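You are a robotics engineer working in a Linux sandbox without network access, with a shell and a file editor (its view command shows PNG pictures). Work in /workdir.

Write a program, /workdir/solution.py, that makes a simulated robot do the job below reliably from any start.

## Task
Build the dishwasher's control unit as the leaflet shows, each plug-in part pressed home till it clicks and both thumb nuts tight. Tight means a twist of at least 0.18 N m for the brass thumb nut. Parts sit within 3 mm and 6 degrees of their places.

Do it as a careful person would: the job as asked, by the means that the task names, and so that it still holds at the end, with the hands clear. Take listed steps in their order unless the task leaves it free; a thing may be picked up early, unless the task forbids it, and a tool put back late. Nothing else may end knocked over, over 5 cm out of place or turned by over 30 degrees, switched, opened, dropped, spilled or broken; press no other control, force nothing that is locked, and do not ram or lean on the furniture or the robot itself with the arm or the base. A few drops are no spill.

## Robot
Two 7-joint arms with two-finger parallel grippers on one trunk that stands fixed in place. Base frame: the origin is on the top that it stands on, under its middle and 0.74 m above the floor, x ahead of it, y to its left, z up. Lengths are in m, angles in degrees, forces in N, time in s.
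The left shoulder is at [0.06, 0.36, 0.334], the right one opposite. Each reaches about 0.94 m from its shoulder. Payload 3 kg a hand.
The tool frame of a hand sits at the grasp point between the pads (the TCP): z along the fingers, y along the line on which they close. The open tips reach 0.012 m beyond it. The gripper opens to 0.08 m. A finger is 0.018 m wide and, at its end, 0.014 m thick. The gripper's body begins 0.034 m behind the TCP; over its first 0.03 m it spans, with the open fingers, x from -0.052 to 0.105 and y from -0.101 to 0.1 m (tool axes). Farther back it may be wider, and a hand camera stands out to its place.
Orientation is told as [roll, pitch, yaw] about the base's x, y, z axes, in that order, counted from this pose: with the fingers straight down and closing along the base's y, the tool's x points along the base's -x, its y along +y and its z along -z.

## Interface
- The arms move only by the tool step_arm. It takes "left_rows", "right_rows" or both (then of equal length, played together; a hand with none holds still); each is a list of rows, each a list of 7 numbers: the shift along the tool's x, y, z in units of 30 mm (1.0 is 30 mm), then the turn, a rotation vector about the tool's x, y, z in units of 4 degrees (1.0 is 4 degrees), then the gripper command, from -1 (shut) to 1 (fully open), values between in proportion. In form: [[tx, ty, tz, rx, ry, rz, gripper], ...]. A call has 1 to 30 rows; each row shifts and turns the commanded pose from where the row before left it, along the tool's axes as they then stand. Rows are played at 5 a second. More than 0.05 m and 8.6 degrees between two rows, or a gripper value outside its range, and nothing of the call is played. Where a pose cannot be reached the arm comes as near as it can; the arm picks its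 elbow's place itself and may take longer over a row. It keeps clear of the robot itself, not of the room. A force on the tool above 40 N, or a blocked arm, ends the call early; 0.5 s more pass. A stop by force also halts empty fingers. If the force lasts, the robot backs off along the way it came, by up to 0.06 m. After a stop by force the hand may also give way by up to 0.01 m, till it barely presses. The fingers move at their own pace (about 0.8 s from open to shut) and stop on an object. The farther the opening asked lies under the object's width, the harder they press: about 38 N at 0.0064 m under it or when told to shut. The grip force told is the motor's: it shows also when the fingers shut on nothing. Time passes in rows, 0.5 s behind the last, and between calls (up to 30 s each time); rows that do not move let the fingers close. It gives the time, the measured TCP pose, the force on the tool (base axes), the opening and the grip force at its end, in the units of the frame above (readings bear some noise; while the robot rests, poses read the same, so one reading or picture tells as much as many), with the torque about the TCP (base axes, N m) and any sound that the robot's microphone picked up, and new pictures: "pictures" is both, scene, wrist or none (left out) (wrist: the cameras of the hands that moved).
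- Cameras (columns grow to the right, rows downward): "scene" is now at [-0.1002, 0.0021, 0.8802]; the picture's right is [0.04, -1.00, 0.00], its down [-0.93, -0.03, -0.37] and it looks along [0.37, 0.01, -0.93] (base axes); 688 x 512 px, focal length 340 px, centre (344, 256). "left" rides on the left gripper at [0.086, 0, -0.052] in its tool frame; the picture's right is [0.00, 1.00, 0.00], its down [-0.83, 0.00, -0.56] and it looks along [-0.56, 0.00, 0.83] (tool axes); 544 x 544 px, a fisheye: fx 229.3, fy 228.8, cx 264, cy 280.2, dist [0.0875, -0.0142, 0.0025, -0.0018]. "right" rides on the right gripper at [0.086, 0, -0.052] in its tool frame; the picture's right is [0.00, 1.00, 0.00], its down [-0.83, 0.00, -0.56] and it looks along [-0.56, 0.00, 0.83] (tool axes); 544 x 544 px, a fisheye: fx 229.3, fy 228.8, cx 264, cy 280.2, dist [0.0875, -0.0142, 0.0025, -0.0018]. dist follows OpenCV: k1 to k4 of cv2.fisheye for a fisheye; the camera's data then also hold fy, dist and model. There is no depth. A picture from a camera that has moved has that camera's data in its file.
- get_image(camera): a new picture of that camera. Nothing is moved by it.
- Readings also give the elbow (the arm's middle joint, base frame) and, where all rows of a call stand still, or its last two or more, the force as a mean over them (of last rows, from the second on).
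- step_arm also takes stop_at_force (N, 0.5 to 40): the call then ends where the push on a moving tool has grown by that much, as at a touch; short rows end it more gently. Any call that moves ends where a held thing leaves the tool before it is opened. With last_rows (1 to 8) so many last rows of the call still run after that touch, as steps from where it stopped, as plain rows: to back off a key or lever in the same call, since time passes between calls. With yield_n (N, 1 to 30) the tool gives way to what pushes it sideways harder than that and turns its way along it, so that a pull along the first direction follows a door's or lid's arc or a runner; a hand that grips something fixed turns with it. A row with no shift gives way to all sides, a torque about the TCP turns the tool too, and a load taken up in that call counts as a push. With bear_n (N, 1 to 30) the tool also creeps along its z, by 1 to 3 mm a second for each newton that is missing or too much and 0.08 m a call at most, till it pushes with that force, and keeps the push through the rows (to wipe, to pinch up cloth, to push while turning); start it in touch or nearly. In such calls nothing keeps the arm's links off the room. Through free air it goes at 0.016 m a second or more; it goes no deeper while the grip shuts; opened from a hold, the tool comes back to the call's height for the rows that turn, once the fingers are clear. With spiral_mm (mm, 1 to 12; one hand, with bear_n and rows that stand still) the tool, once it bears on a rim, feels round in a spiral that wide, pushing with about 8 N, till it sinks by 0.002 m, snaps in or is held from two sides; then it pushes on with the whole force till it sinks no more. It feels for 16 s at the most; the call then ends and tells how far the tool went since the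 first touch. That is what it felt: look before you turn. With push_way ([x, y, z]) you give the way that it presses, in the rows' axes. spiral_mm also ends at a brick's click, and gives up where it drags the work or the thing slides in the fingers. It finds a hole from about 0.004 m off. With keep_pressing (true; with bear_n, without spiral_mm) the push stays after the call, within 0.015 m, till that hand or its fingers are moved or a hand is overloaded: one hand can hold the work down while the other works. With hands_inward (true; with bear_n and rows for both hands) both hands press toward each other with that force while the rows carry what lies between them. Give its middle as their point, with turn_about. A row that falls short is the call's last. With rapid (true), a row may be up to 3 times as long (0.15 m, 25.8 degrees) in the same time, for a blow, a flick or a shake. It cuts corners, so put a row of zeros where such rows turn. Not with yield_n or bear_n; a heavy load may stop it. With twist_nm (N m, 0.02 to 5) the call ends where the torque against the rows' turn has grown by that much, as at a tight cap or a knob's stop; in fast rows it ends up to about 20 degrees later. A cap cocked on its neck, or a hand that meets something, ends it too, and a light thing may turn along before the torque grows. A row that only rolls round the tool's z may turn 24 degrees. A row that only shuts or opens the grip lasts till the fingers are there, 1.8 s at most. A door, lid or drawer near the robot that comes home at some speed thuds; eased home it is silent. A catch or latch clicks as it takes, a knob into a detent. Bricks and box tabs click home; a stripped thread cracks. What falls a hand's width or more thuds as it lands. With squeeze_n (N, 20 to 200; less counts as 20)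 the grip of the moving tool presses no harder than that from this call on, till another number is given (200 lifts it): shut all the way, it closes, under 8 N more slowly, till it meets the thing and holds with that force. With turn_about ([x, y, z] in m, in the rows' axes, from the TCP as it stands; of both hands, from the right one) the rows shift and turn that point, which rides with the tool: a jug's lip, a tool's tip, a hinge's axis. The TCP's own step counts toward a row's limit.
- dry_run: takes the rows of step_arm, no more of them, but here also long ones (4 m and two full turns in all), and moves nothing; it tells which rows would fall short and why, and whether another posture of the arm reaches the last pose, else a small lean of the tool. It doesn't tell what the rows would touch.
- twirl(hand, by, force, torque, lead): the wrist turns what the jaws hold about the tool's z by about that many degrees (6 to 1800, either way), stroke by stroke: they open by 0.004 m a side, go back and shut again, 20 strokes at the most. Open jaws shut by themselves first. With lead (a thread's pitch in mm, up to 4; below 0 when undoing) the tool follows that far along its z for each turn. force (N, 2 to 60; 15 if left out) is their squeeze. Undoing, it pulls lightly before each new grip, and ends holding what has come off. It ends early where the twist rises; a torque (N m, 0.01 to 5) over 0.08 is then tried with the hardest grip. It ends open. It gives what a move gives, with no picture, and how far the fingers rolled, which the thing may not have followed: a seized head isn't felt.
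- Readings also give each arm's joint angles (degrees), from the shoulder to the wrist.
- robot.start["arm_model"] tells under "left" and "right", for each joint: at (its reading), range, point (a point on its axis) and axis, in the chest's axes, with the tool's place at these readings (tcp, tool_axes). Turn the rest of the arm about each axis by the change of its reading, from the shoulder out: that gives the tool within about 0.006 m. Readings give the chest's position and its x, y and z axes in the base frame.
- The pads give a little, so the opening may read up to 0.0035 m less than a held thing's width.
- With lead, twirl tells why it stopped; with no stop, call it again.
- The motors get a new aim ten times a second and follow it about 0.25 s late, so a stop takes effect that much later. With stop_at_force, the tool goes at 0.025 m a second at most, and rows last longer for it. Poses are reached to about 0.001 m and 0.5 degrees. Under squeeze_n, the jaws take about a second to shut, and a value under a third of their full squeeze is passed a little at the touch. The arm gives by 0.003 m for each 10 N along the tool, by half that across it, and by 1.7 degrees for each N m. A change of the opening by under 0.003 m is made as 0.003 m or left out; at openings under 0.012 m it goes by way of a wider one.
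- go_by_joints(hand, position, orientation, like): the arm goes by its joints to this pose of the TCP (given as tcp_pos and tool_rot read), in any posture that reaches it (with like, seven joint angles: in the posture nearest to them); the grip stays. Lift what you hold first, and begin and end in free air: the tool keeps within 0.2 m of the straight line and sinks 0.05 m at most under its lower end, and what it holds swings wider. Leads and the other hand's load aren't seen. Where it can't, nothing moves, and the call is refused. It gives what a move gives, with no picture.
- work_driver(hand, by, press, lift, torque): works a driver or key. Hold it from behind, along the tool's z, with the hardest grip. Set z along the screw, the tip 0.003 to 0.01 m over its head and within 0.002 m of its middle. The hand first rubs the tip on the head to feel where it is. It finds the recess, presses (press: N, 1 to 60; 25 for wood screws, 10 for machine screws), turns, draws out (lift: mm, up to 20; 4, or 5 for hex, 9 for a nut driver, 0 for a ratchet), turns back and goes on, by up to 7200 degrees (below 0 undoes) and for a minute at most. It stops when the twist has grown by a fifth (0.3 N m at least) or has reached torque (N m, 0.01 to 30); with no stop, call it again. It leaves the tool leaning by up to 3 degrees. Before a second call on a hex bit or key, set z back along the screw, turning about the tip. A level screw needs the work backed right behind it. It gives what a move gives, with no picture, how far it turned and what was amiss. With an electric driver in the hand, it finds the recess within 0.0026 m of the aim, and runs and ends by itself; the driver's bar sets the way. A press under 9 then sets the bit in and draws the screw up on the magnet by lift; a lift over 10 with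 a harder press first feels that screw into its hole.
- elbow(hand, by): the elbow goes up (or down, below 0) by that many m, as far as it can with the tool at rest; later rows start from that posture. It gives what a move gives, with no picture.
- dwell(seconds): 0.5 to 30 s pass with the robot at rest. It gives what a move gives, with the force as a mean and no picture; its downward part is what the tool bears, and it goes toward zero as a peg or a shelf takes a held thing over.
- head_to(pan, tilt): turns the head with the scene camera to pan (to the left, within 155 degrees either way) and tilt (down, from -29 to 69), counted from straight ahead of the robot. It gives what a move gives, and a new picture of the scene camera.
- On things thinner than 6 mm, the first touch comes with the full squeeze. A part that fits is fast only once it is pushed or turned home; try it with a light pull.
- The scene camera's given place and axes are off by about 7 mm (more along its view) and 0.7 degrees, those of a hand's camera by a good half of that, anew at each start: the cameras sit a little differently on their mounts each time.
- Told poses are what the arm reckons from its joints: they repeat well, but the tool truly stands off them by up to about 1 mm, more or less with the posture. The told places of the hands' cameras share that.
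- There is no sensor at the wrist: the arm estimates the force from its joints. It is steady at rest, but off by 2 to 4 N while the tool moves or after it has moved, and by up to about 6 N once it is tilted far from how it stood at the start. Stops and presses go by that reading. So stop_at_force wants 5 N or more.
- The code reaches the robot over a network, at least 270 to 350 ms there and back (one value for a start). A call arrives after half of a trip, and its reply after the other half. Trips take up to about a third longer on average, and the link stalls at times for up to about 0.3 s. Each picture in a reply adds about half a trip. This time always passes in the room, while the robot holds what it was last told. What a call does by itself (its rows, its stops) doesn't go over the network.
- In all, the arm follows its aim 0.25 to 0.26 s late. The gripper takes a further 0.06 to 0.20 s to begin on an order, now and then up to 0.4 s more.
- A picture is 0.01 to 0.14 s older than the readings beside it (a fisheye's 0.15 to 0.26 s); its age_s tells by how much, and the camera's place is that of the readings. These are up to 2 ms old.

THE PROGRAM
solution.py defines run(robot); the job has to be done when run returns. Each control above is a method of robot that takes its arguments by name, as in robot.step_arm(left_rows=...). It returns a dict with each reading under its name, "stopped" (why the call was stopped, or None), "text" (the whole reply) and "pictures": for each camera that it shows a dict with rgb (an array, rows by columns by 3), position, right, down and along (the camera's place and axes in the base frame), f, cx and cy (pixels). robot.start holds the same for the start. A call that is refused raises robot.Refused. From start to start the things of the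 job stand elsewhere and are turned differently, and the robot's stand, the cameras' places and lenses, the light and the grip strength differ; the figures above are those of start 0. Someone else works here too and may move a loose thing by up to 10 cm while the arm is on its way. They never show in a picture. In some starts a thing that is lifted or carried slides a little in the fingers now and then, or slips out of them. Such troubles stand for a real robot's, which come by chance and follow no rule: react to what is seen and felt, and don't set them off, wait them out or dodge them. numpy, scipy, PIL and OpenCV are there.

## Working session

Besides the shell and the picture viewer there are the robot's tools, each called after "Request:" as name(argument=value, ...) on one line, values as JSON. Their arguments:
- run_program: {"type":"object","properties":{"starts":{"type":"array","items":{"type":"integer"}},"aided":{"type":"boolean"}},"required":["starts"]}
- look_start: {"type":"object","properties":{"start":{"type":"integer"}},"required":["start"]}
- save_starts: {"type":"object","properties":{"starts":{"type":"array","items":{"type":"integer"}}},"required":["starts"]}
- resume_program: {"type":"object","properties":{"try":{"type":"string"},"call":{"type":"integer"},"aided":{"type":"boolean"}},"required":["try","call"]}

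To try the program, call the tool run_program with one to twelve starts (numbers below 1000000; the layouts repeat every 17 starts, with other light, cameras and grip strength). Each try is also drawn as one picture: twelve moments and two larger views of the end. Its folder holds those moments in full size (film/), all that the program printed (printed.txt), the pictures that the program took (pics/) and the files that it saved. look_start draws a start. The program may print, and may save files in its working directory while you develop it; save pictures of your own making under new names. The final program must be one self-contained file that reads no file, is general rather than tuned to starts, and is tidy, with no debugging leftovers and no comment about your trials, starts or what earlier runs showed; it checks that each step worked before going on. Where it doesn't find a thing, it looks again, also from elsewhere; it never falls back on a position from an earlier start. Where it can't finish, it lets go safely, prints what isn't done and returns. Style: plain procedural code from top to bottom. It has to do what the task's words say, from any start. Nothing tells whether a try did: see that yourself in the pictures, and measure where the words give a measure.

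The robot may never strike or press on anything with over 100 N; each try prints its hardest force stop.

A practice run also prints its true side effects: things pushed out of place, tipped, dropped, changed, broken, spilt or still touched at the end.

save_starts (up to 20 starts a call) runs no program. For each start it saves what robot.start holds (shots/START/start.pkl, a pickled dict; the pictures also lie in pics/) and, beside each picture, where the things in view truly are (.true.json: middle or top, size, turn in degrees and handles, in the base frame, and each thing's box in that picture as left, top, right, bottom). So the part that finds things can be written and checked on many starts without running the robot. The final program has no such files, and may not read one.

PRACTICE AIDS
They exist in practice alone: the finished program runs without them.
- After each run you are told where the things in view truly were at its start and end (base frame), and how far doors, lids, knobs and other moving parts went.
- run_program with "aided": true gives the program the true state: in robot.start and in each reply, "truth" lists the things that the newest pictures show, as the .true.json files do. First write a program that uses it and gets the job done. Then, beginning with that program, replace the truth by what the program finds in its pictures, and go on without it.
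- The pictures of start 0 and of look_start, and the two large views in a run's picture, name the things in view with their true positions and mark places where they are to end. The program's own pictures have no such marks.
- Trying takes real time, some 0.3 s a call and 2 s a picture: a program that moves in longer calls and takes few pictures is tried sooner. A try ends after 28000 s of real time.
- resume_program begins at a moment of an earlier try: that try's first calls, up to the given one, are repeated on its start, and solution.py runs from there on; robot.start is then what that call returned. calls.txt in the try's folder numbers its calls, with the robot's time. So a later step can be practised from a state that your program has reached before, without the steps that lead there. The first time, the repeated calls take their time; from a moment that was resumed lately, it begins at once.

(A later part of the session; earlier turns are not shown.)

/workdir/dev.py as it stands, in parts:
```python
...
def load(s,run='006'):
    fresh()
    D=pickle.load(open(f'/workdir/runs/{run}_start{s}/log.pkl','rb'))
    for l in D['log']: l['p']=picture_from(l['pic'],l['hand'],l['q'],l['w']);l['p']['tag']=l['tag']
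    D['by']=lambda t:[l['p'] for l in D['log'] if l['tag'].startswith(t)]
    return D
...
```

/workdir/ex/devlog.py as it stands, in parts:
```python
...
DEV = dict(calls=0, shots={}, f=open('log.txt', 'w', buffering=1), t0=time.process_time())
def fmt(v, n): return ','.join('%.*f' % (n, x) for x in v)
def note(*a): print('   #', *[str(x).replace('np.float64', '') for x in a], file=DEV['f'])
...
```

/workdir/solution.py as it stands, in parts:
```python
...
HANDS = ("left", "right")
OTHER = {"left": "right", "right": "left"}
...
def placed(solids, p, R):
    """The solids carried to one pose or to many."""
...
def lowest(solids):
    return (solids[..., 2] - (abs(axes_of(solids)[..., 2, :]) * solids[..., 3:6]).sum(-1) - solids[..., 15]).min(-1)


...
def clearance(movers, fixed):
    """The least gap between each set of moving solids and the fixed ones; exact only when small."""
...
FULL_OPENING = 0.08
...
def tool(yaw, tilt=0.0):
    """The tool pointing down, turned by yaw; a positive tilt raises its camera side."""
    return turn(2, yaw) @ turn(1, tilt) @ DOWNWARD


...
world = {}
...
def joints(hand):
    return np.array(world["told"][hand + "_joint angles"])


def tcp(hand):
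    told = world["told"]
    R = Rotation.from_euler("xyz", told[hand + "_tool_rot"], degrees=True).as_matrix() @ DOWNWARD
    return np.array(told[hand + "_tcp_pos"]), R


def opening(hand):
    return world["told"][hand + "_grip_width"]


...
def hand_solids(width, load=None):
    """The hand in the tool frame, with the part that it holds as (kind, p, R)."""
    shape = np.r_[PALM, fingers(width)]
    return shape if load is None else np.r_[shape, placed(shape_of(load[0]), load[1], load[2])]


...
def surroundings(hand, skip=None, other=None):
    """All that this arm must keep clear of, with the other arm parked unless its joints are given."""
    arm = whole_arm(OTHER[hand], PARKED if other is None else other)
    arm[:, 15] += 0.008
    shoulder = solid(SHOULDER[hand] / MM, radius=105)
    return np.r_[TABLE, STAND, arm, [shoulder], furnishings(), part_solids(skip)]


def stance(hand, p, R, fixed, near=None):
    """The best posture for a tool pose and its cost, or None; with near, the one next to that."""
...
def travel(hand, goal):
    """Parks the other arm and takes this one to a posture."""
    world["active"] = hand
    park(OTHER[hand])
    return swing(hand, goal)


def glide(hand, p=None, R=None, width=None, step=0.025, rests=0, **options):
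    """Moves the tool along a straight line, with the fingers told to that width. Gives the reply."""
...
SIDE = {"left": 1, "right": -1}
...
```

```bash
cd /workdir && cat src/80_handling.py src/90_run.py ex/devlog.py cp.py t5.py lg.sh shot.py
```

```text
# ---------------------------------------------------------------- handling the parts

TOUCH = 7.0
PRESSES = (14.0, 22.0, 30.0)
PITCH = 1.0 * MM
TIGHT = 0.28


def bar(hand, p, R):
    """Keeps later plans away from a tool pose that didn't work."""
    world["barred"].append((hand, p, R))


def tool_for(hand, p, R):
    """The tool's pose that puts the held part at this pose."""
    _, offset, tilt = world["load"][hand]
    return p - R @ tilt.T @ offset, R @ tilt.T


def held_pose(hand):
    (p, R), (_, offset, tilt) = tcp(hand), world["load"][hand]
    return p + R @ offset, R @ tilt


def holds(hand, width):
    return -0.005 < opening(hand) - width < 0.003


def height_over(hand, p):
    return tcp(hand)[0][2] - p[2]


def snapped(reply):
    return any(sound in str(reply.get("heard")) for sound in ("snap", "click"))


def refit(part, picture):
    spot, rest = spot_of(part)
    spot, strength = fit_spot(part["kind"], rest, spot, [picture], 0.003 if part["margin"] < 3 else 0.0045)
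    (p,), (R,) = resting(part["kind"], rest, spot[None])
    note("refit", (p - part["p"]) / MM, round(strength, 2))
    part.update(p=p, R=R, margin=1.0)


def pick_up(part, plan):
    """Grips a part and lifts it. Tells whether it is in the hand."""
    hand, (p, R), (p0, R0) = plan["hand"], plan["grasp"], (part["p"], part["R"])
    onward = route(hand, plan["before"], plan["after"], hand_solids(plan["width"], plan["load"]), surroundings(hand, part))
    if onward is None or not travel(hand, plan["before"]):
        note("no route", onward is None)
        bar(hand, p, R)
        return False
    above = world["aim"][hand]
    glide(hand, width=plan["gap"])
    picture = look(hand)
    if part["state"] != "loose":
        return False
    refit(part, picture)
    change = part["R"] @ R0.T
    if norm(part["p"] - p0) > 0.005 or norm(spin_of(change)) > 8:
        return False
    p, R = part["p"] + change @ (p - p0), change @ R
    reply = glide(hand, p + 0.6 * (above[0] - p), R, stop_at_force=TOUCH)
    if not reply["stopped"]:
        reply = glide(hand, p, R, step=0.004, stop_at_force=TOUCH)
    if norm(tcp(hand)[0] - p) > 0.003:
        note("blocked", (tcp(hand)[0] - p) / MM)
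        glide(hand, *above)
        bar(hand, p, R)
        return False
    glide(hand, width=0)
    if not holds(hand, plan["width"]):
        note("wrong width", opening(hand))
        glide(hand, width=plan["gap"])
        glide(hand, *above)
        part["state"] = "missing"
        return False
    p, R = tcp(hand)
    world["load"][hand] = (part["kind"], R.T @ (part["p"] - p) * [1, 0, 1], R.T @ part["R"])
    part["state"] = "held"
    look(hand)
    glide(hand, *above, step=0.012)
    return still_held(part, plan)


def still_held(part, plan):
    """Tells whether the part is still between the fingers; if not, it is missing from below the hand."""
    hand = plan["hand"]
    if opening(hand) > 0.5 * plan["width"] and world["told"][hand + "_grip_force"] > 5:
        return True
    note("lost", held_pose(hand)[0])
    part.update(state="missing", p=held_pose(hand)[0] * [1, 1, 0])
    world["load"][hand] = None
    return False


def let_go(hand, width, level):
    """Opens the fingers and takes them straight up to that level."""
    glide(hand, width=width)
    world["load"][hand] = None
    glide(hand, np.r_[world["aim"][hand][0][:2], level])


def set_down(part, plan, goal):
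    """Lowers the held part onto the table, lets go and looks how it stands."""
    hand, level = plan["hand"], tcp(plan["hand"])[0][2]
    look(hand)
    p, R = tool_for(hand, *goal)
    glide(hand, np.r_[p[:2], level], R)
    if not glide(hand, p + 0.01 * UP, stop_at_force=TOUCH)["stopped"]:
        glide(hand, p - 0.003 * UP, step=0.0012, stop_at_force=5)
    note("down", (tcp(hand)[0] - p) / MM)
    if still_held(part, plan):
        tipped = (goal[1].T @ UP) @ (part["R"].T @ UP) < 0.7
        part.update(state="loose", p=np.r_[held_pose(hand)[0][:2], goal[0][2]], R=goal[1], margin=2.0,
                    since=world["taken"], top_known=not (tipped and KINDS[part["kind"]]["mark"]))
        let_go(hand, plan["width"] + 0.01, level)
        picture = look(hand)
        if part["state"] == "loose":
            refit(part, picture)


def push(hand, force, **options):
    """Bears straight down with this force. Tells whether something snapped in."""
    return snapped(glide(hand, rests=6, bear_n=force, push_way=(-UP @ tcp(hand)[1]).tolist(), **options))


def lower(hand, p, R, entry, seated):
    """Lowers the held part towards the tool position p, and feels for the hole if it stops above seated.

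    The hole begins at entry above p. Tells whether the part snapped in."""
    glide(hand, np.r_[p[:2], tcp(hand)[0][2]], R)
    reply = glide(hand, p + (entry + 0.008) * UP, step=0.012, stop_at_force=TOUCH)
    if not reply["stopped"]:
        reply = glide(hand, p - 0.003 * UP, step=0.0015 if entry < 0.03 else 0.003, stop_at_force=TOUCH)
    note("first stop", (tcp(hand)[0] - p) / MM)
    home = snapped(reply)
    for width in (4, 8):
        if not home and height_over(hand, p) > seated and opening(hand) > 0.005:
            home = push(hand, PRESSES[0], spiral_mm=width)
            note("spiral", (tcp(hand)[0] - p) / MM)
            seated = max(seated, entry - 0.0015)
    return home


def plug_in(part, plan, p, R, level):
    """Presses the held part into its socket till it snaps, at need with the finger tips from above."""
    hand, entry = plan["hand"], RIM_TOP - BOARD_TOP
    home = lower(hand, p, R, entry, 0.003) or any(push(hand, force) for force in PRESSES)
    note("pressed", home, (tcp(hand)[0] - p) / MM)
    if not still_held(part, plan) or not (home or height_over(hand, p) < entry - 0.0015):
        return False
    top = seat_pose(part["kind"], plan["seat"])[0] + size_of(part["kind"])[2] / 2 * UP
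    grip, load = tcp(hand), world["load"][hand]
    let_go(hand, plan["width"] + 0.004, level)
    if not home:
        glide(hand, np.r_[top[:2], level], tool(heading(-R[:, 0])), width=0.006)
        home = snapped(glide(hand, top + 0.011 * UP, step=0.003, stop_at_force=TOUCH))
        home = home or any(push(hand, force) for force in PRESSES)
        note("finger tips", home, (tcp(hand)[0] - top) / MM)
        glide(hand, np.r_[top[:2], level])
    if not home:
        glide(hand, np.r_[grip[0][:2], level], grip[1], width=plan["width"] + 0.005)
        glide(hand, grip[0], step=0.004, stop_at_force=TOUCH)
        glide(hand, width=0)
        world["load"][hand] = load
    return home


def slip_over(part, plan, p, R, level):
    """Lowers the held spacer or guard over the studs and lets go. Tells whether it is down."""
    hand = plan["hand"]
    lower(hand, p, R, STUD_TOP - LEVELS.get(part["kind"], BOARD_TOP), 0.006)
    if not still_held(part, plan) or height_over(hand, p) > 0.01:
        return False
    let_go(hand, plan["width"] + 0.006, level)
    return True


def screw_on(part, plan, p, R, level):
    """Sets the held nut on its stud and turns it down. Tells whether it is tight."""
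    hand = plan["hand"]
    lower(hand, p, R, STUD_TOP - LEVELS["thumb nut"], 0.011)
    if not still_held(part, plan) or height_over(hand, p) > 0.014:
        return False
    start, turns, tight = tcp(hand)[0], 0.0, False
    while turns < 16 and not tight:
        reply = command("twirl", hand=hand, by=540, lead=PITCH / MM, torque=TIGHT)
        turns += reply.get("fingers rolled", 0) / 360 + 0.01
        tight = "torque" in str(reply["stopped"])
        note("twirl", round(turns, 1), (tcp(hand)[0] - p) / MM)
        world["aim"][hand] = tcp(hand)
        glide(hand, np.r_[start[:2], np.clip(start[2] - turns * PITCH, p[2], p[2] + 0.007)], R, plan["width"] + 0.012)
    let_go(hand, plan["width"] + 0.012, level)
    return tight


def put_in(part, plan):
    """Fits the held part. Tells whether it is fitted; if not, it is lifted off again."""
    hand, kind, yaw, level = plan["hand"], part["kind"], world["board"][2], tcp(plan["hand"])[0][2]
    picture = look(hand)
    spot = locate_board(picture, world["board"])
    spot = locate_board(picture, world["board"], 0.012) if spot is None else spot
    note("board", None if spot is None else (spot - world["board"]) / [MM, MM, 1])
    if spot is not None:
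        set_board(spot)
    elif not world["board_checked"]:
        return False
    goal = seat_pose(kind, plan["seat"])[0], turn(2, world["board"][2] - yaw) @ plan["goal"][1]
    fitting = {"spacer": slip_over, "guard": slip_over, "thumb nut": screw_on}.get(kind, plug_in)
    if fitting(part, plan, *tool_for(hand, *goal), level):
        part.update(state="fitted", p=goal[0], R=goal[1], margin=0.3)
        look(hand)
        return True
    glide(hand, np.r_[tcp(hand)[0][:2], level], step=0.012)
    return False


def move(part, plan):
    """Carries out a plan. A part that can't be brought to its goal goes back to where it was taken."""
    hand = plan["hand"]
    if not pick_up(part, plan):
        return
    arrived = swing(hand, plan["after"])
    if not still_held(part, plan):
        return
    if arrived and not plan["final"]:
        set_down(part, plan, plan["goal"])
    elif not (arrived and put_in(part, plan)) and world["load"][hand] and still_held(part, plan):
        note("put back", arrived)
        if not arrived:
            bar(hand, *tool_for(hand, *plan["goal"]))
        if swing(hand, plan["before"]) and still_held(part, plan):
            set_down(part, plan, (part["p"], part["R"]))
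            if arrived:
                part["state"] = "missing"
                world["board_checked"] = find_board_again()


def fit(kind, seat):
    """Gets a part of this kind into its seat. Tells whether it is there."""
    world.update(barred=[], board_checked=False)
    for _ in range(20):
        checkpoint()
        if any(part["state"] == "missing" for part in world["parts"]):
            find_missing(kind)
        choices = [part for part in loose_parts() if part["kind"] == kind]
        if not choices or any(world["load"].values()):
            return False
        choices.sort(key=lambda part: (not is_upright(part), norm(part["p"] - seat_pose(kind, seat)[0])))
        for part in choices:
            if part["state"] == "loose" and not part["top_known"]:
                inspect(part)
            plan = plan_move(part, seat) if part["state"] == "loose" else None
            note("plan", kind, seat, part["p"], part["R"][:, 2].round(1), plan and (plan["hand"], plan["final"], round(plan["cost"], 1)))
            if plan:
                move(part, dict(plan, seat=seat))
                break
        if part["state"] == "fitted":
            return True
    return False


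# ---------------------------------------------------------------- the job

def run(robot):
    world.clear()
    world.update(robot=robot, told=dict(robot.start), parts=[], board=None, leaflet=None, active="left", pictures=[],
                 taken=0, barred=[], load={hand: None for hand in HANDS}, grip={hand: 1.0 for hand in HANDS},
                 mount={hand: np.zeros(6) for hand in HANDS})
    world["aim"] = {hand: tcp(hand) for hand in HANDS}
    world["parts"] = [dict(kind=kind, state="missing") for kind in KINDS for _ in KINDS[kind]["seats"]]
    world["steps"] = [(kind, seat) for kind in KINDS for seat in KINDS[kind]["seats"]]
    if not resume():
        for hand in HANDS:
            p, R = tcp(hand)
            glide(hand, np.r_[p[:2], max(p[2], 0.33)])
        if not take_stock():
            print("Not done: the board and the leaflet could not be found.")
            return
        find_missing()
    while world["steps"] and not enough() and fit(*world["steps"][0]):
        world["steps"].pop(0)
    checkpoint()
    for hand in HANDS:
        park(hand)
    if world["steps"]:
        print("Not done:", ", ".join(kind for kind, _ in world["steps"]))

# ======== dev only
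import pickle, os, json, time, glob, traceback
np.set_printoptions(precision=3, suppress=True, linewidth=200)
CFG = json.load(open('/workdir/cfg.json'))
DEV = dict(calls=0, shots={}, f=open('log.txt', 'w', buffering=1), t0=time.process_time())
def fmt(v, n): return ','.join('%.*f' % (n, x) for x in v)
def note(*a): print('   #', *[str(x).replace('np.float64', '') for x in a], file=DEV['f'])
PLAIN = ('stopped', 'text', 'time_s', 'truth', 'pictures', 'chest position', 'chest axes', 'head pan, tilt', 'taken')
def short(t): return t.split('(')[0] + 'touch' if 'changed by as much' in t else t
class Spy:
    def __init__(s, robot): s.r = robot; s.Refused = robot.Refused; s.start = robot.start
    def __getattr__(s, name):
        def call(**a):
            DEV['calls'] += 1
            h = a.get('hand') or a.get('camera') or ('left' if 'left_rows' in a else 'right')
            try: r = getattr(s.r, name)(**a)
            except s.Refused as e:
                print(DEV['calls'], name, h, 'REFUSED', str(e)[:150], file=DEV['f']); raise
            if name == 'get_image':
                rec = dict(shot=r['pictures'][h], hand=h, q={k: joints(k) for k in HANDS}, w=opening(h), tcp=tcp(h), load=world['load'][h], truth=r.get('truth'), board=world['board'], leaflet=world['leaflet'], mount=world['mount'], parts=[dict(p) for p in world['parts']], steps=list(world['steps']), call=DEV['calls'])
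                os.makedirs('shots', exist_ok=True); fn = os.path.abspath('shots/%03d.pkl' % world['taken']); pickle.dump(rec, open(fn, 'wb')); DEV['shots'][world['taken']] = fn
                print(DEV['calls'], 'pic', world['taken'], h, file=DEV['f']); return r
            rows = a.get(h + '_rows'); opts = ' '.join('%s=%s' % (k[:6], v) for k, v in a.items() if k not in ('hand', 'position', 'orientation', 'like') and not k.endswith('rows'))
            extra = {k: v for k, v in r.items() if k not in PLAIN and not k.startswith(('left_', 'right_')) and 'joints allow' not in k and not k.startswith('stopped in')}
            if 'time_s' in r:
                print(DEV['calls'], '%.0fs' % r['time_s'], name[:5], h[0], (len(rows), round(rows[-1][6], 2)) if rows else '', opts or '', 'p', fmt(np.array(r[h + '_tcp_pos']) * 1000, 1), 'r', fmt(r[h + '_tool_rot'], 1), 'F', fmt(r[h + '_force'], 0), 'T', fmt(r[h + '_wrist_torque'], 2), 'w %.1f' % (r[h + '_grip_width'] * 1000), 'STOP: %s' % short(r['stopped']) if r['stopped'] else '', extra or '', file=DEV['f'])
            else: print(DEV['calls'], name, r['text'][:200], file=DEV['f'])
            return r
        return call
def checkpoint():
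    w = {k: v for k, v in world.items() if k not in ('robot', 'pictures')}
    w['pictures'] = [p['number'] for p in world['pictures']]
    os.makedirs('cp', exist_ok=True); pickle.dump((w, DEV['shots'], DEV['calls']), open('cp/%04d.pkl' % DEV['calls'], 'wb'))
    note('checkpoint call', DEV['calls'], 'cpu %.0f' % (time.process_time() - DEV['t0']), world['steps'][:1])
def resume():
    if not CFG.get('resume') or world['told']['time_s'] < 1: return False
    w, DEV['shots'], DEV['calls'] = pickle.load(open('/workdir/runs/' + CFG['resume'], 'rb'))
    numbers = w.pop('pictures'); told = world['told']; world.update(w); world['told'].update({k: v for k, v in told.items() if k != 'pictures'})
    for n in numbers:
        r = pickle.load(open(DEV['shots'][n], 'rb')); p = picture_from(r['shot'], r['hand'], r['q'], r['w']); p['number'] = n; world['pictures'].append(p)
    if 'only' in CFG: world['steps'] = [s for s in world['steps'] if s[0] in CFG['only']]
    return True
def enough():
    DEV['n'] = DEV.get('n', 0) + 1
    return DEV['n'] > CFG.get('count', 99)
_run = run
def run(robot):
    try: _run(Spy(robot))
    except Exception: traceback.print_exc(file=DEV['f']); print(traceback.format_exc()[-600:])
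    print('t', world['told']['time_s'], 'cpu %.0f' % (time.process_time() - DEV['t0']))
"load a dev checkpoint into world, with a Fake robot"
exec(open('/workdir/shot.py').read())
from fake import Fake
def cp(run,call,pics=False):
    f=max(f for f in glob.glob(f'/workdir/runs/{run}/cp/*.pkl') if int(f[-8:-4])<=call)
    w,shots,_=pickle.load(open(f,'rb'));fresh();numbers=w.pop('pictures');world.update(w);world['pictures']=[]
    F=Fake(globals(),0);F.t=dict(world['told']);world['robot']=F
    for n in numbers if pics else []:
        r=pickle.load(open(shots[n],'rb'));p=picture_from(r['shot'],r['hand'],r['q'],r['w']);p['number']=n;world['pictures'].append(p)
    return world['steps'][0]
"plan the whole job offline on the layouts"
exec(open('dev.py').read())
import json
NAMES={'round buzzer':'buzzer','capacitor can':'capacitor','program module':'program module','small relay':'small relay','heater relay':'heater relay','yellow fuse plug':'yellow fuse','red fuse plug':'red fuse','blue jumper':'blue jumper','white jumper':'white jumper','spacer post':'spacer','splash guard':'guard','brass thumb nut':'thumb nut'}
LEAF={0:.08,1:-.02,2:.03,3:-.02,4:.08,5:.08,6:0,7:-.02,8:-.02,9:.08,10:-.02,11:-.02,12:-.02,13:-.01,14:-.08,15:-.02}
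from fake import Fake
def setup(n):
    fresh();f=Fake(globals(),n);T=[]
    for x in sum([json.load(open(p))['things'] for p in glob.glob(f'shots/{n}/pics/*.true.json')],[]):
        if not any(x['centre']==y['centre'] for y in T): T.append(x)
    world.update(robot=f,told=dict(f.start),grip={h:1.0 for h in HANDS},barred=[],leaflet=np.array([.519,LEAF[n],0] if n<16 else [.381,.067,45]))
    for h in HANDS: world['told'].update(f.put(h,PARKED))
    world['aim']={h:tcp(h) for h in HANDS}
    for x in T:
        c=np.array(x['centre'])
        if 'board' in x['name']: world['board']=np.r_[c[:2],x['yaw']]
        elif x['name'] in NAMES:
            k=NAMES[x['name']];rest=turn(1,90 if 'jumper' in k else -90) if x['tilt']>45 else EYE
            (p,),(R,)=resting(k,rest,np.array([[*c[:2],x['yaw']]]))
            if 'jumper' in k: p=p-R[:,2]*.0045
            world['parts'].append(dict(kind=k,p=p,R=R,margin=1.5,state='loose',home=p))
if __name__=='__main__':
  for n in map(int,sys.argv[1:]):
    setup(n);t=time.time();out=[]
    for k in KINDS:
        for seat in KINDS[k]['seats']:
            pt=next((p for p in loose_parts() if p['kind']==k),None)
            if pt is None:
                p,R=seat_pose(k,seat);world['parts'].append(dict(kind=k,p=p,R=R,margin=.3,state='fitted'));continue
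            txt=k[:3]+':'
            for _ in range(5):
                pl=plan_move(pt,seat)
                if pl is None: txt+='FAIL';pt['p'],pt['R']=seat_pose(k,seat);break
                h=pl['hand'];ok=travel(h,pl['before']);pt['state']='held';world['load'][h]=pl['load'];world['told'][h+'_grip_width']=pl['width']
                world['robot'].t[h+'_grip_width']=pl['width']
                ok2=swing(h,pl['after']);world['load'][h]=None;pt['state']='loose'
                txt+='%s%s%.1f%s%s '%(h[0],'F' if pl['final'] else 'T' if abs((pl['goal'][1].T@UP)@(pt['R'].T@UP))<.5 else 'M',pl['cost'],'' if ok else '!a','' if ok2 else '!b')
                pt['p'],pt['R']=pl['goal']
                if pl['final']: break
            pt.update(state='fitted',margin=.3);out.append(txt.strip())
    print(n,round(time.time()-t),'s',' | '.join(out),flush=True)
#!/bin/bash
# lg.sh run [width] -> notes, hard stops and sounds only
grep -E "#|STOP|heard|REFUSED|Error|File" runs/$1/log.txt | grep -vE "checkpoint|touch $|touch \{'stops|# (refit|down|board \[)" | sed -E "s/ r [-0-9.,]+ F/ F/; s/ T [-0-9.,]+//; s/push_w=\[[^]]*\]//; s/ +/ /g; s/'stops so far[^}]*//" | cut -c1-${2:-200}
"helpers to look at the pictures that a dev run saved"
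exec(open('/workdir/dev.py').read())
import dev_draw
def rec(run,n):
    r=pickle.load(open(f'/workdir/runs/{run}/shots/{n:03d}.pkl','rb'));fresh()
    world.update(parts=r['parts'],board=r['board'],leaflet=r['leaflet'],mount=r['mount'])
    h=r['hand'];world['load'][h]=r['load'];world['told']={h+'_tcp_pos':r['tcp'][0],h+'_tool_rot':Rotation.from_matrix(r['tcp'][1]@DOWNWARD).as_euler('xyz',degrees=True),h+'_grip_width':r['w']}
    r['p']=picture_from(r['shot'],r['hand'],r['q'],r['w']);eye,ax=camera(r['p'])
    r['cam']=dict(r['shot'],position=eye,right=ax[:,0],down=ax[:,1],along=ax[:,2]);return r
def zoom(r,c=None,size=.08,N=320,solids=None,text=''):
    "pinhole crop about a point, with solids drawn in"
    cam=r['cam'];c=r['tcp'][0]+r['tcp'][1][:,2]*.012 if c is None else np.array(c,float)
    d=c-cam['position'];D=norm(d);d=d/D;u=cam['right']-d*(d@cam['right']);u/=norm(u);v=np.cross(d,u)
    im=np.ascontiguousarray(vis.gain(vis.plane(cam,c,u,v,N,N,size/N),99.7,.7))
    if solids is not None: dev_draw.draw(im,dict(position=cam['position'],right=u,down=v,along=d,f=D*N/size,cx=N/2,cy=N/2),solids)
    return vis.label(im,text)
def held(r):
    k,o,t=r['load'];p,R=r['tcp'];return placed(shape_of(k,0),p+R@o,R@t)
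```

```bash
cd /workdir && ls runs && ls runs/010_start18 && grep -c REFUSED runs/0*/log.txt; grep -n "go_by" runs/010_start18/calls.txt | head -3 | cut -c1-400; grep REFUSED runs/0*/log.txt | cut -c1-260 | head -8; cat fake.py dev.py
```

```text
002_start16
003_start0
004_start0
005_start0
005_start8
006_start0
006_start101
006_start18
006_start36
006_start58
006_start81
007_start0
008_start0
009_start0
010_start18
010_start20
010_start24
010_start26
010_start29
calls.txt
cp
film
film.png
log.txt
pics
printed.txt
shots
solution.py
runs/007_start0/log.txt:0
runs/008_start0/log.txt:0
runs/009_start0/log.txt:0
runs/010_start18/log.txt:19
runs/010_start20/log.txt:0
runs/010_start24/log.txt:1
runs/010_start26/log.txt:18
runs/010_start29/log.txt:14
3:3 5.8 s go_by_joints
4:4 7.9 s go_by_joints
6:6 11.2 s go_by_joints
runs/010_start18/log.txt:88 go_by_joints right REFUSED it found no way there; nothing moved
runs/010_start18/log.txt:90 go_by_joints right REFUSED it found no way there; nothing moved
runs/010_start18/log.txt:92 go_by_joints right REFUSED it found no way there; nothing moved
runs/010_start18/log.txt:94 go_by_joints right REFUSED it found no way there; nothing moved
runs/010_start18/log.txt:96 go_by_joints right REFUSED it found no way there; nothing moved
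runs/010_start18/log.txt:118 go_by_joints right REFUSED it found no way there; nothing moved
runs/010_start18/log.txt:120 go_by_joints right REFUSED it found no way there; nothing moved
runs/010_start18/log.txt:130 go_by_joints right REFUSED it found no way there; nothing moved
"kinematic stand-in for the robot, to catch bugs offline"
import pickle,numpy as np
class Fake:
    class Refused(Exception): pass
    def __init__(s,g,n):
        s.g=g;s.start=pickle.load(open(f'/workdir/shots/{n}/start.pkl','rb'));s.t={k:v for k,v in s.start.items() if k!='pictures'};s.n=0
    def put(s,h,q):
        g=s.g;p,R=g['frames'](h,q)[6];s.t[h+'_joint angles']=list(q);s.t[h+'_tcp_pos']=list(p);s.t[h+'_tool_rot']=list(g['Rotation'].from_matrix(R@g['DOWNWARD']).as_euler('xyz',degrees=True));s.n+=1
        return dict(s.t,pictures={})
    def go_by_joints(s,hand,position,orientation,like):
        s.t['time_s']+=1.5+abs(np.array(like)-s.t[hand+'_joint angles']).max()/42;return s.put(hand,np.array(like))
    def step_arm(s,left_rows=None,right_rows=None,**k):
        g=s.g;h='left' if left_rows else 'right';q=np.array(s.t[h+'_joint angles']);p,R=g['frames'](h,q)[6]
        for r in left_rows or right_rows:
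            p=p+R@r[:3]*.03;R=R@g['spin'](np.array(r[3:6])*4);Q=g['postures'](h,p,R);s.t[h+'_grip_width']=(r[6]+1)*.04;s.t['time_s']+=.2
            if len(Q): q=Q[g['norm'](Q-q).argmin()]
        return s.put(h,q)
    def get_image(s,camera): return dict(pictures={camera:None})
"load the sources and a logged run"
import pickle,glob,time,sys
for f in sorted(glob.glob('/workdir/src/*.py')): exec(compile(open(f).read(),f,'exec'))
import vis
def note(*a): pass
np.set_printoptions(precision=3,suppress=True,linewidth=220)
SETS=[0,18,36,58,81,101]
def fresh():
    world.clear();world.update(parts=[],board=None,leaflet=None,load={h:None for h in HANDS},mount={h:np.zeros(6) for h in HANDS},active='left')
def load(s,run='006'):
    fresh()
    D=pickle.load(open(f'/workdir/runs/{run}_start{s}/log.pkl','rb'))
    for l in D['log']: l['p']=picture_from(l['pic'],l['hand'],l['q'],l['w']);l['p']['tag']=l['tag']
    D['by']=lambda t:[l['p'] for l in D['log'] if l['tag'].startswith(t)]
    return D
def rgb(light): return vis.gain(np.maximum(np.exp(light)-8,0))
```

```bash
cd /workdir && cat build.sh && python3 - <<'E'
import re
s=open('ex/devlog.py').read()
s=s.replace("""            try: r = getattr(s.r, name)(**a)
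            except s.Refused as e:
                print(DEV['calls'], name, h, 'REFUSED', str(e)[:150], file=DEV['f']); raise
""","""            q0 = joints(h)
            def swung(ok, q1):
                if name == 'go_by_joints': print(json.dumps([DEV['calls'], h, ok, list(q0), a['like'], list(q1), list(joints(OTHER[h])), opening(h)]), file=DEV['g'])
            try: r = getattr(s.r, name)(**a)
            except s.Refused as e:
                swung(0, q0); print(DEV['calls'], name, h, 'REFUSED', str(e)[:150], fmt(q0, 0), '->', fmt(a.get('like', []), 0), file=DEV['f']); raise
            swung(1, r.get(h + '_joint angles'))
""")
s=s.replace("t0=time.process_time())","g=open('swings.txt', 'w', buffering=1), t0=time.process_time())")
open('ex/devlog.py','w').write(s)
E
cat > ex/e4.py <<'E'

# ======== exploration of refusals
def _run(robot):
    world.clear()
    world.update(robot=robot, told=dict(robot.start), parts=[], board=None, leaflet=None, active="left", pictures=[],
                 taken=0, barred=[], load={hand: None for hand in HANDS}, grip={hand: 1.0 for hand in HANDS},
                 mount={hand: np.zeros(6) for hand in HANDS})
    world["aim"] = {hand: tcp(hand) for hand in HANDS}
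    for hand in HANDS:
        p, R = tcp(hand)
        glide(hand, np.r_[p[:2], max(p[2], 0.33)])
    T = sum([json.load(open(p))['things'] for p in glob.glob('/workdir/shots/0/pics/*.true.json')], [])
    b = [x for x in T if 'board' in x['name']][0]
    world.update(board=np.r_[b['centre'][:2], b['yaw']], leaflet=np.array([.519, .08, 0]))
    rng = np.random.default_rng(int(time.time() * 1e6) % 100000)
    done = 0
    while done < 70:
        hand = HANDS[(done // 35) % 2]
        own = rng.random() < 0.7
        a, d = np.radians(rng.uniform(-140, 30)), rng.uniform(0.16, 0.33)
        s = SIDE[hand] if own else -SIDE[hand]
        p = np.array([0.06 + d * np.cos(a), s * (0.36 + d * np.sin(a)), rng.uniform(0.1, 0.17)])
        R = tool(rng.uniform(0, 360), rng.choice([-33, 0, 0, 55, 20]))
        fixed = surroundings(hand)
        sh = placed(hand_solids(FULL_OPENING), p, R)
        if clearance(sh, fixed) < 0.006 or lowest(sh) < 0.075: continue
        f = stance(hand, p, R, fixed)
        if not f or f[1] > 14: continue
        done += 1
        ok = travel(hand, f[0])
        note('goal', hand, own, p, fmt(f[0], 0), round(f[1], 1), ok)
E
./build.sh ex/devlog.py ex/e4.py; echo '{}' > cfg.json; tail -5 solution.py
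```

```text
#!/bin/bash
# ./build.sh [extra files]  -> solution.py
cd /workdir; cat src/*.py "$@" > solution.py; python3 -m py_compile solution.py
        f = stance(hand, p, R, fixed)
        if not f or f[1] > 14: continue
        done += 1
        ok = travel(hand, f[0])
        note('goal', hand, own, p, fmt(f[0], 0), round(f[1], 1), ok)
```

Request:
run_program(starts=[0,17])

```text
start 0: the program ran to its end; ended at 446 s after 212 calls; force stops 0; side effects: none; picture: runs/011_start0/film.png
truly, at the start (base frame, m): control board chassis middle [0.304, 0.108, 0.042], turned -93.0 degrees; spacer post middle [0.233, 0.462, 0.026], turned -50.0 degrees; spacer post middle [0.414, 0.467, 0.026], turned 55.0 degrees; splash guard middle [0.459, 0.089, 0.012], turned -90.0 degrees; small relay middle [0.346, 0.47, 0.01], turned -43.0 degrees; small relay middle [0.435, 0.3, 0.01], turned -18.0 degrees; small relay middle [0.381, 0.317, 0.01], turned -95.0 degrees; heater relay middle [0.137, 0.166, 0.016], turned -84.0 degrees; red fuse plug middle [0.162, 0.078, 0.007], turned 114.0 degrees; yellow fuse plug middle [0.05, -0.093, 0.007], turned -110.0 degrees; white jumper middle [0.449, -0.114, 0.008], turned 35.0 degrees; blue jumper middle [0.14, -0.128, 0.008], turned 18.0 degrees; program module middle [0.248, 0.351, 0.008], turned -178.0 degrees; capacitor can middle [0.258, -0.343, 0.014], turned 131.0 degrees; round buzzer middle [0.279, -0.228, 0.01], turned 9.0 degrees; brass thumb nut middle [0.167, -0.057, 0.007], turned -56.0 degrees
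truly, at the end (base frame, m): control board chassis middle [0.304, 0.108, 0.042], turned -93.0 degrees; spacer post middle [0.233, 0.462, 0.026], turned -50.0 degrees; spacer post middle [0.414, 0.467, 0.026], turned 55.0 degrees; splash guard middle [0.459, 0.089, 0.012], turned -90.0 degrees; small relay middle [0.346, 0.47, 0.01], turned -43.0 degrees; small relay middle [0.435, 0.3, 0.01], turned -18.0 degrees; small relay middle [0.381, 0.317, 0.01], turned -95.0 degrees; heater relay middle [0.137, 0.166, 0.016], turned -84.0 degrees; red fuse plug middle [0.162, 0.078, 0.007], turned 114.0 degrees; yellow fuse plug middle [0.05, -0.093, 0.007], turned -110.0 degrees; white jumper middle [0.449, -0.114, 0.008], turned 35.0 degrees; blue jumper middle [0.14, -0.128, 0.008], turned 18.0 degrees; program module middle [0.248, 0.351, 0.008], turned -178.0 degrees; capacitor can middle [0.258, -0.343, 0.014], turned 131.0 degrees; round buzzer middle [0.279, -0.228, 0.01], turned 9.0 degrees; brass thumb nut middle [0.167, -0.057, 0.007], turned -56.0 degrees
t 444.9 cpu 13

start 17: the program ran to its end; ended at 383 s after 147 calls; force stops 0; side effects: none; picture: runs/011_start17/film.png
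truly, at the start (base frame, m): control board chassis middle [0.304, 0.108, 0.042], turned -93.0 degrees; spacer post middle [0.233, 0.462, 0.026], turned -50.0 degrees; spacer post middle [0.414, 0.467, 0.026], turned 55.0 degrees; splash guard middle [0.459, 0.089, 0.012], turned -90.0 degrees; small relay middle [0.346, 0.47, 0.01], turned -43.0 degrees; small relay middle [0.435, 0.3, 0.01], turned -18.0 degrees; small relay middle [0.381, 0.317, 0.01], turned -95.0 degrees; red fuse plug middle [0.162, 0.078, 0.007], turned 114.0 degrees; white jumper middle [0.449, -0.114, 0.008], turned 35.0 degrees; blue jumper middle [0.14, -0.128, 0.008], turned 18.0 degrees; program module middle [0.248, 0.351, 0.008], turned -178.0 degrees; capacitor can middle [0.258, -0.343, 0.014], turned 131.0 degrees; round buzzer middle [0.279, -0.228, 0.01], turned 9.0 degrees; brass thumb nut middle [0.167, -0.057, 0.007], turned -56.0 degrees; control unit leaflet middle [0.614, 0.08, 0.133], turned -90.0 degrees
truly, at the end (base frame, m): control board chassis middle [0.304, 0.108, 0.042], turned -93.0 degrees; spacer post middle [0.233, 0.462, 0.026], turned -50.0 degrees; spacer post middle [0.414, 0.467, 0.026], turned 55.0 degrees; splash guard middle [0.459, 0.089, 0.012], turned -90.0 degrees; small relay middle [0.346, 0.47, 0.01], turned -43.0 degrees; small relay middle [0.435, 0.3, 0.01], turned -18.0 degrees; small relay middle [0.381, 0.317, 0.01], turned -95.0 degrees; heater relay middle [0.137, 0.166, 0.016], turned -84.0 degrees; red fuse plug middle [0.162, 0.078, 0.007], turned 114.0 degrees; yellow fuse plug middle [0.05, -0.093, 0.007], turned -110.0 degrees; white jumper middle [0.449, -0.114, 0.008], turned 35.0 degrees; blue jumper middle [0.14, -0.128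, 0.008], turned 18.0 degrees; program module middle [0.248, 0.351, 0.008], turned -178.0 degrees; capacitor can middle [0.258, -0.343, 0.014], turned 131.0 degrees; round buzzer middle [0.279, -0.228, 0.01], turned 9.0 degrees; brass thumb nut middle [0.167, -0.057, 0.007], turned -56.0 degrees
t 382.4 cpu 18
```

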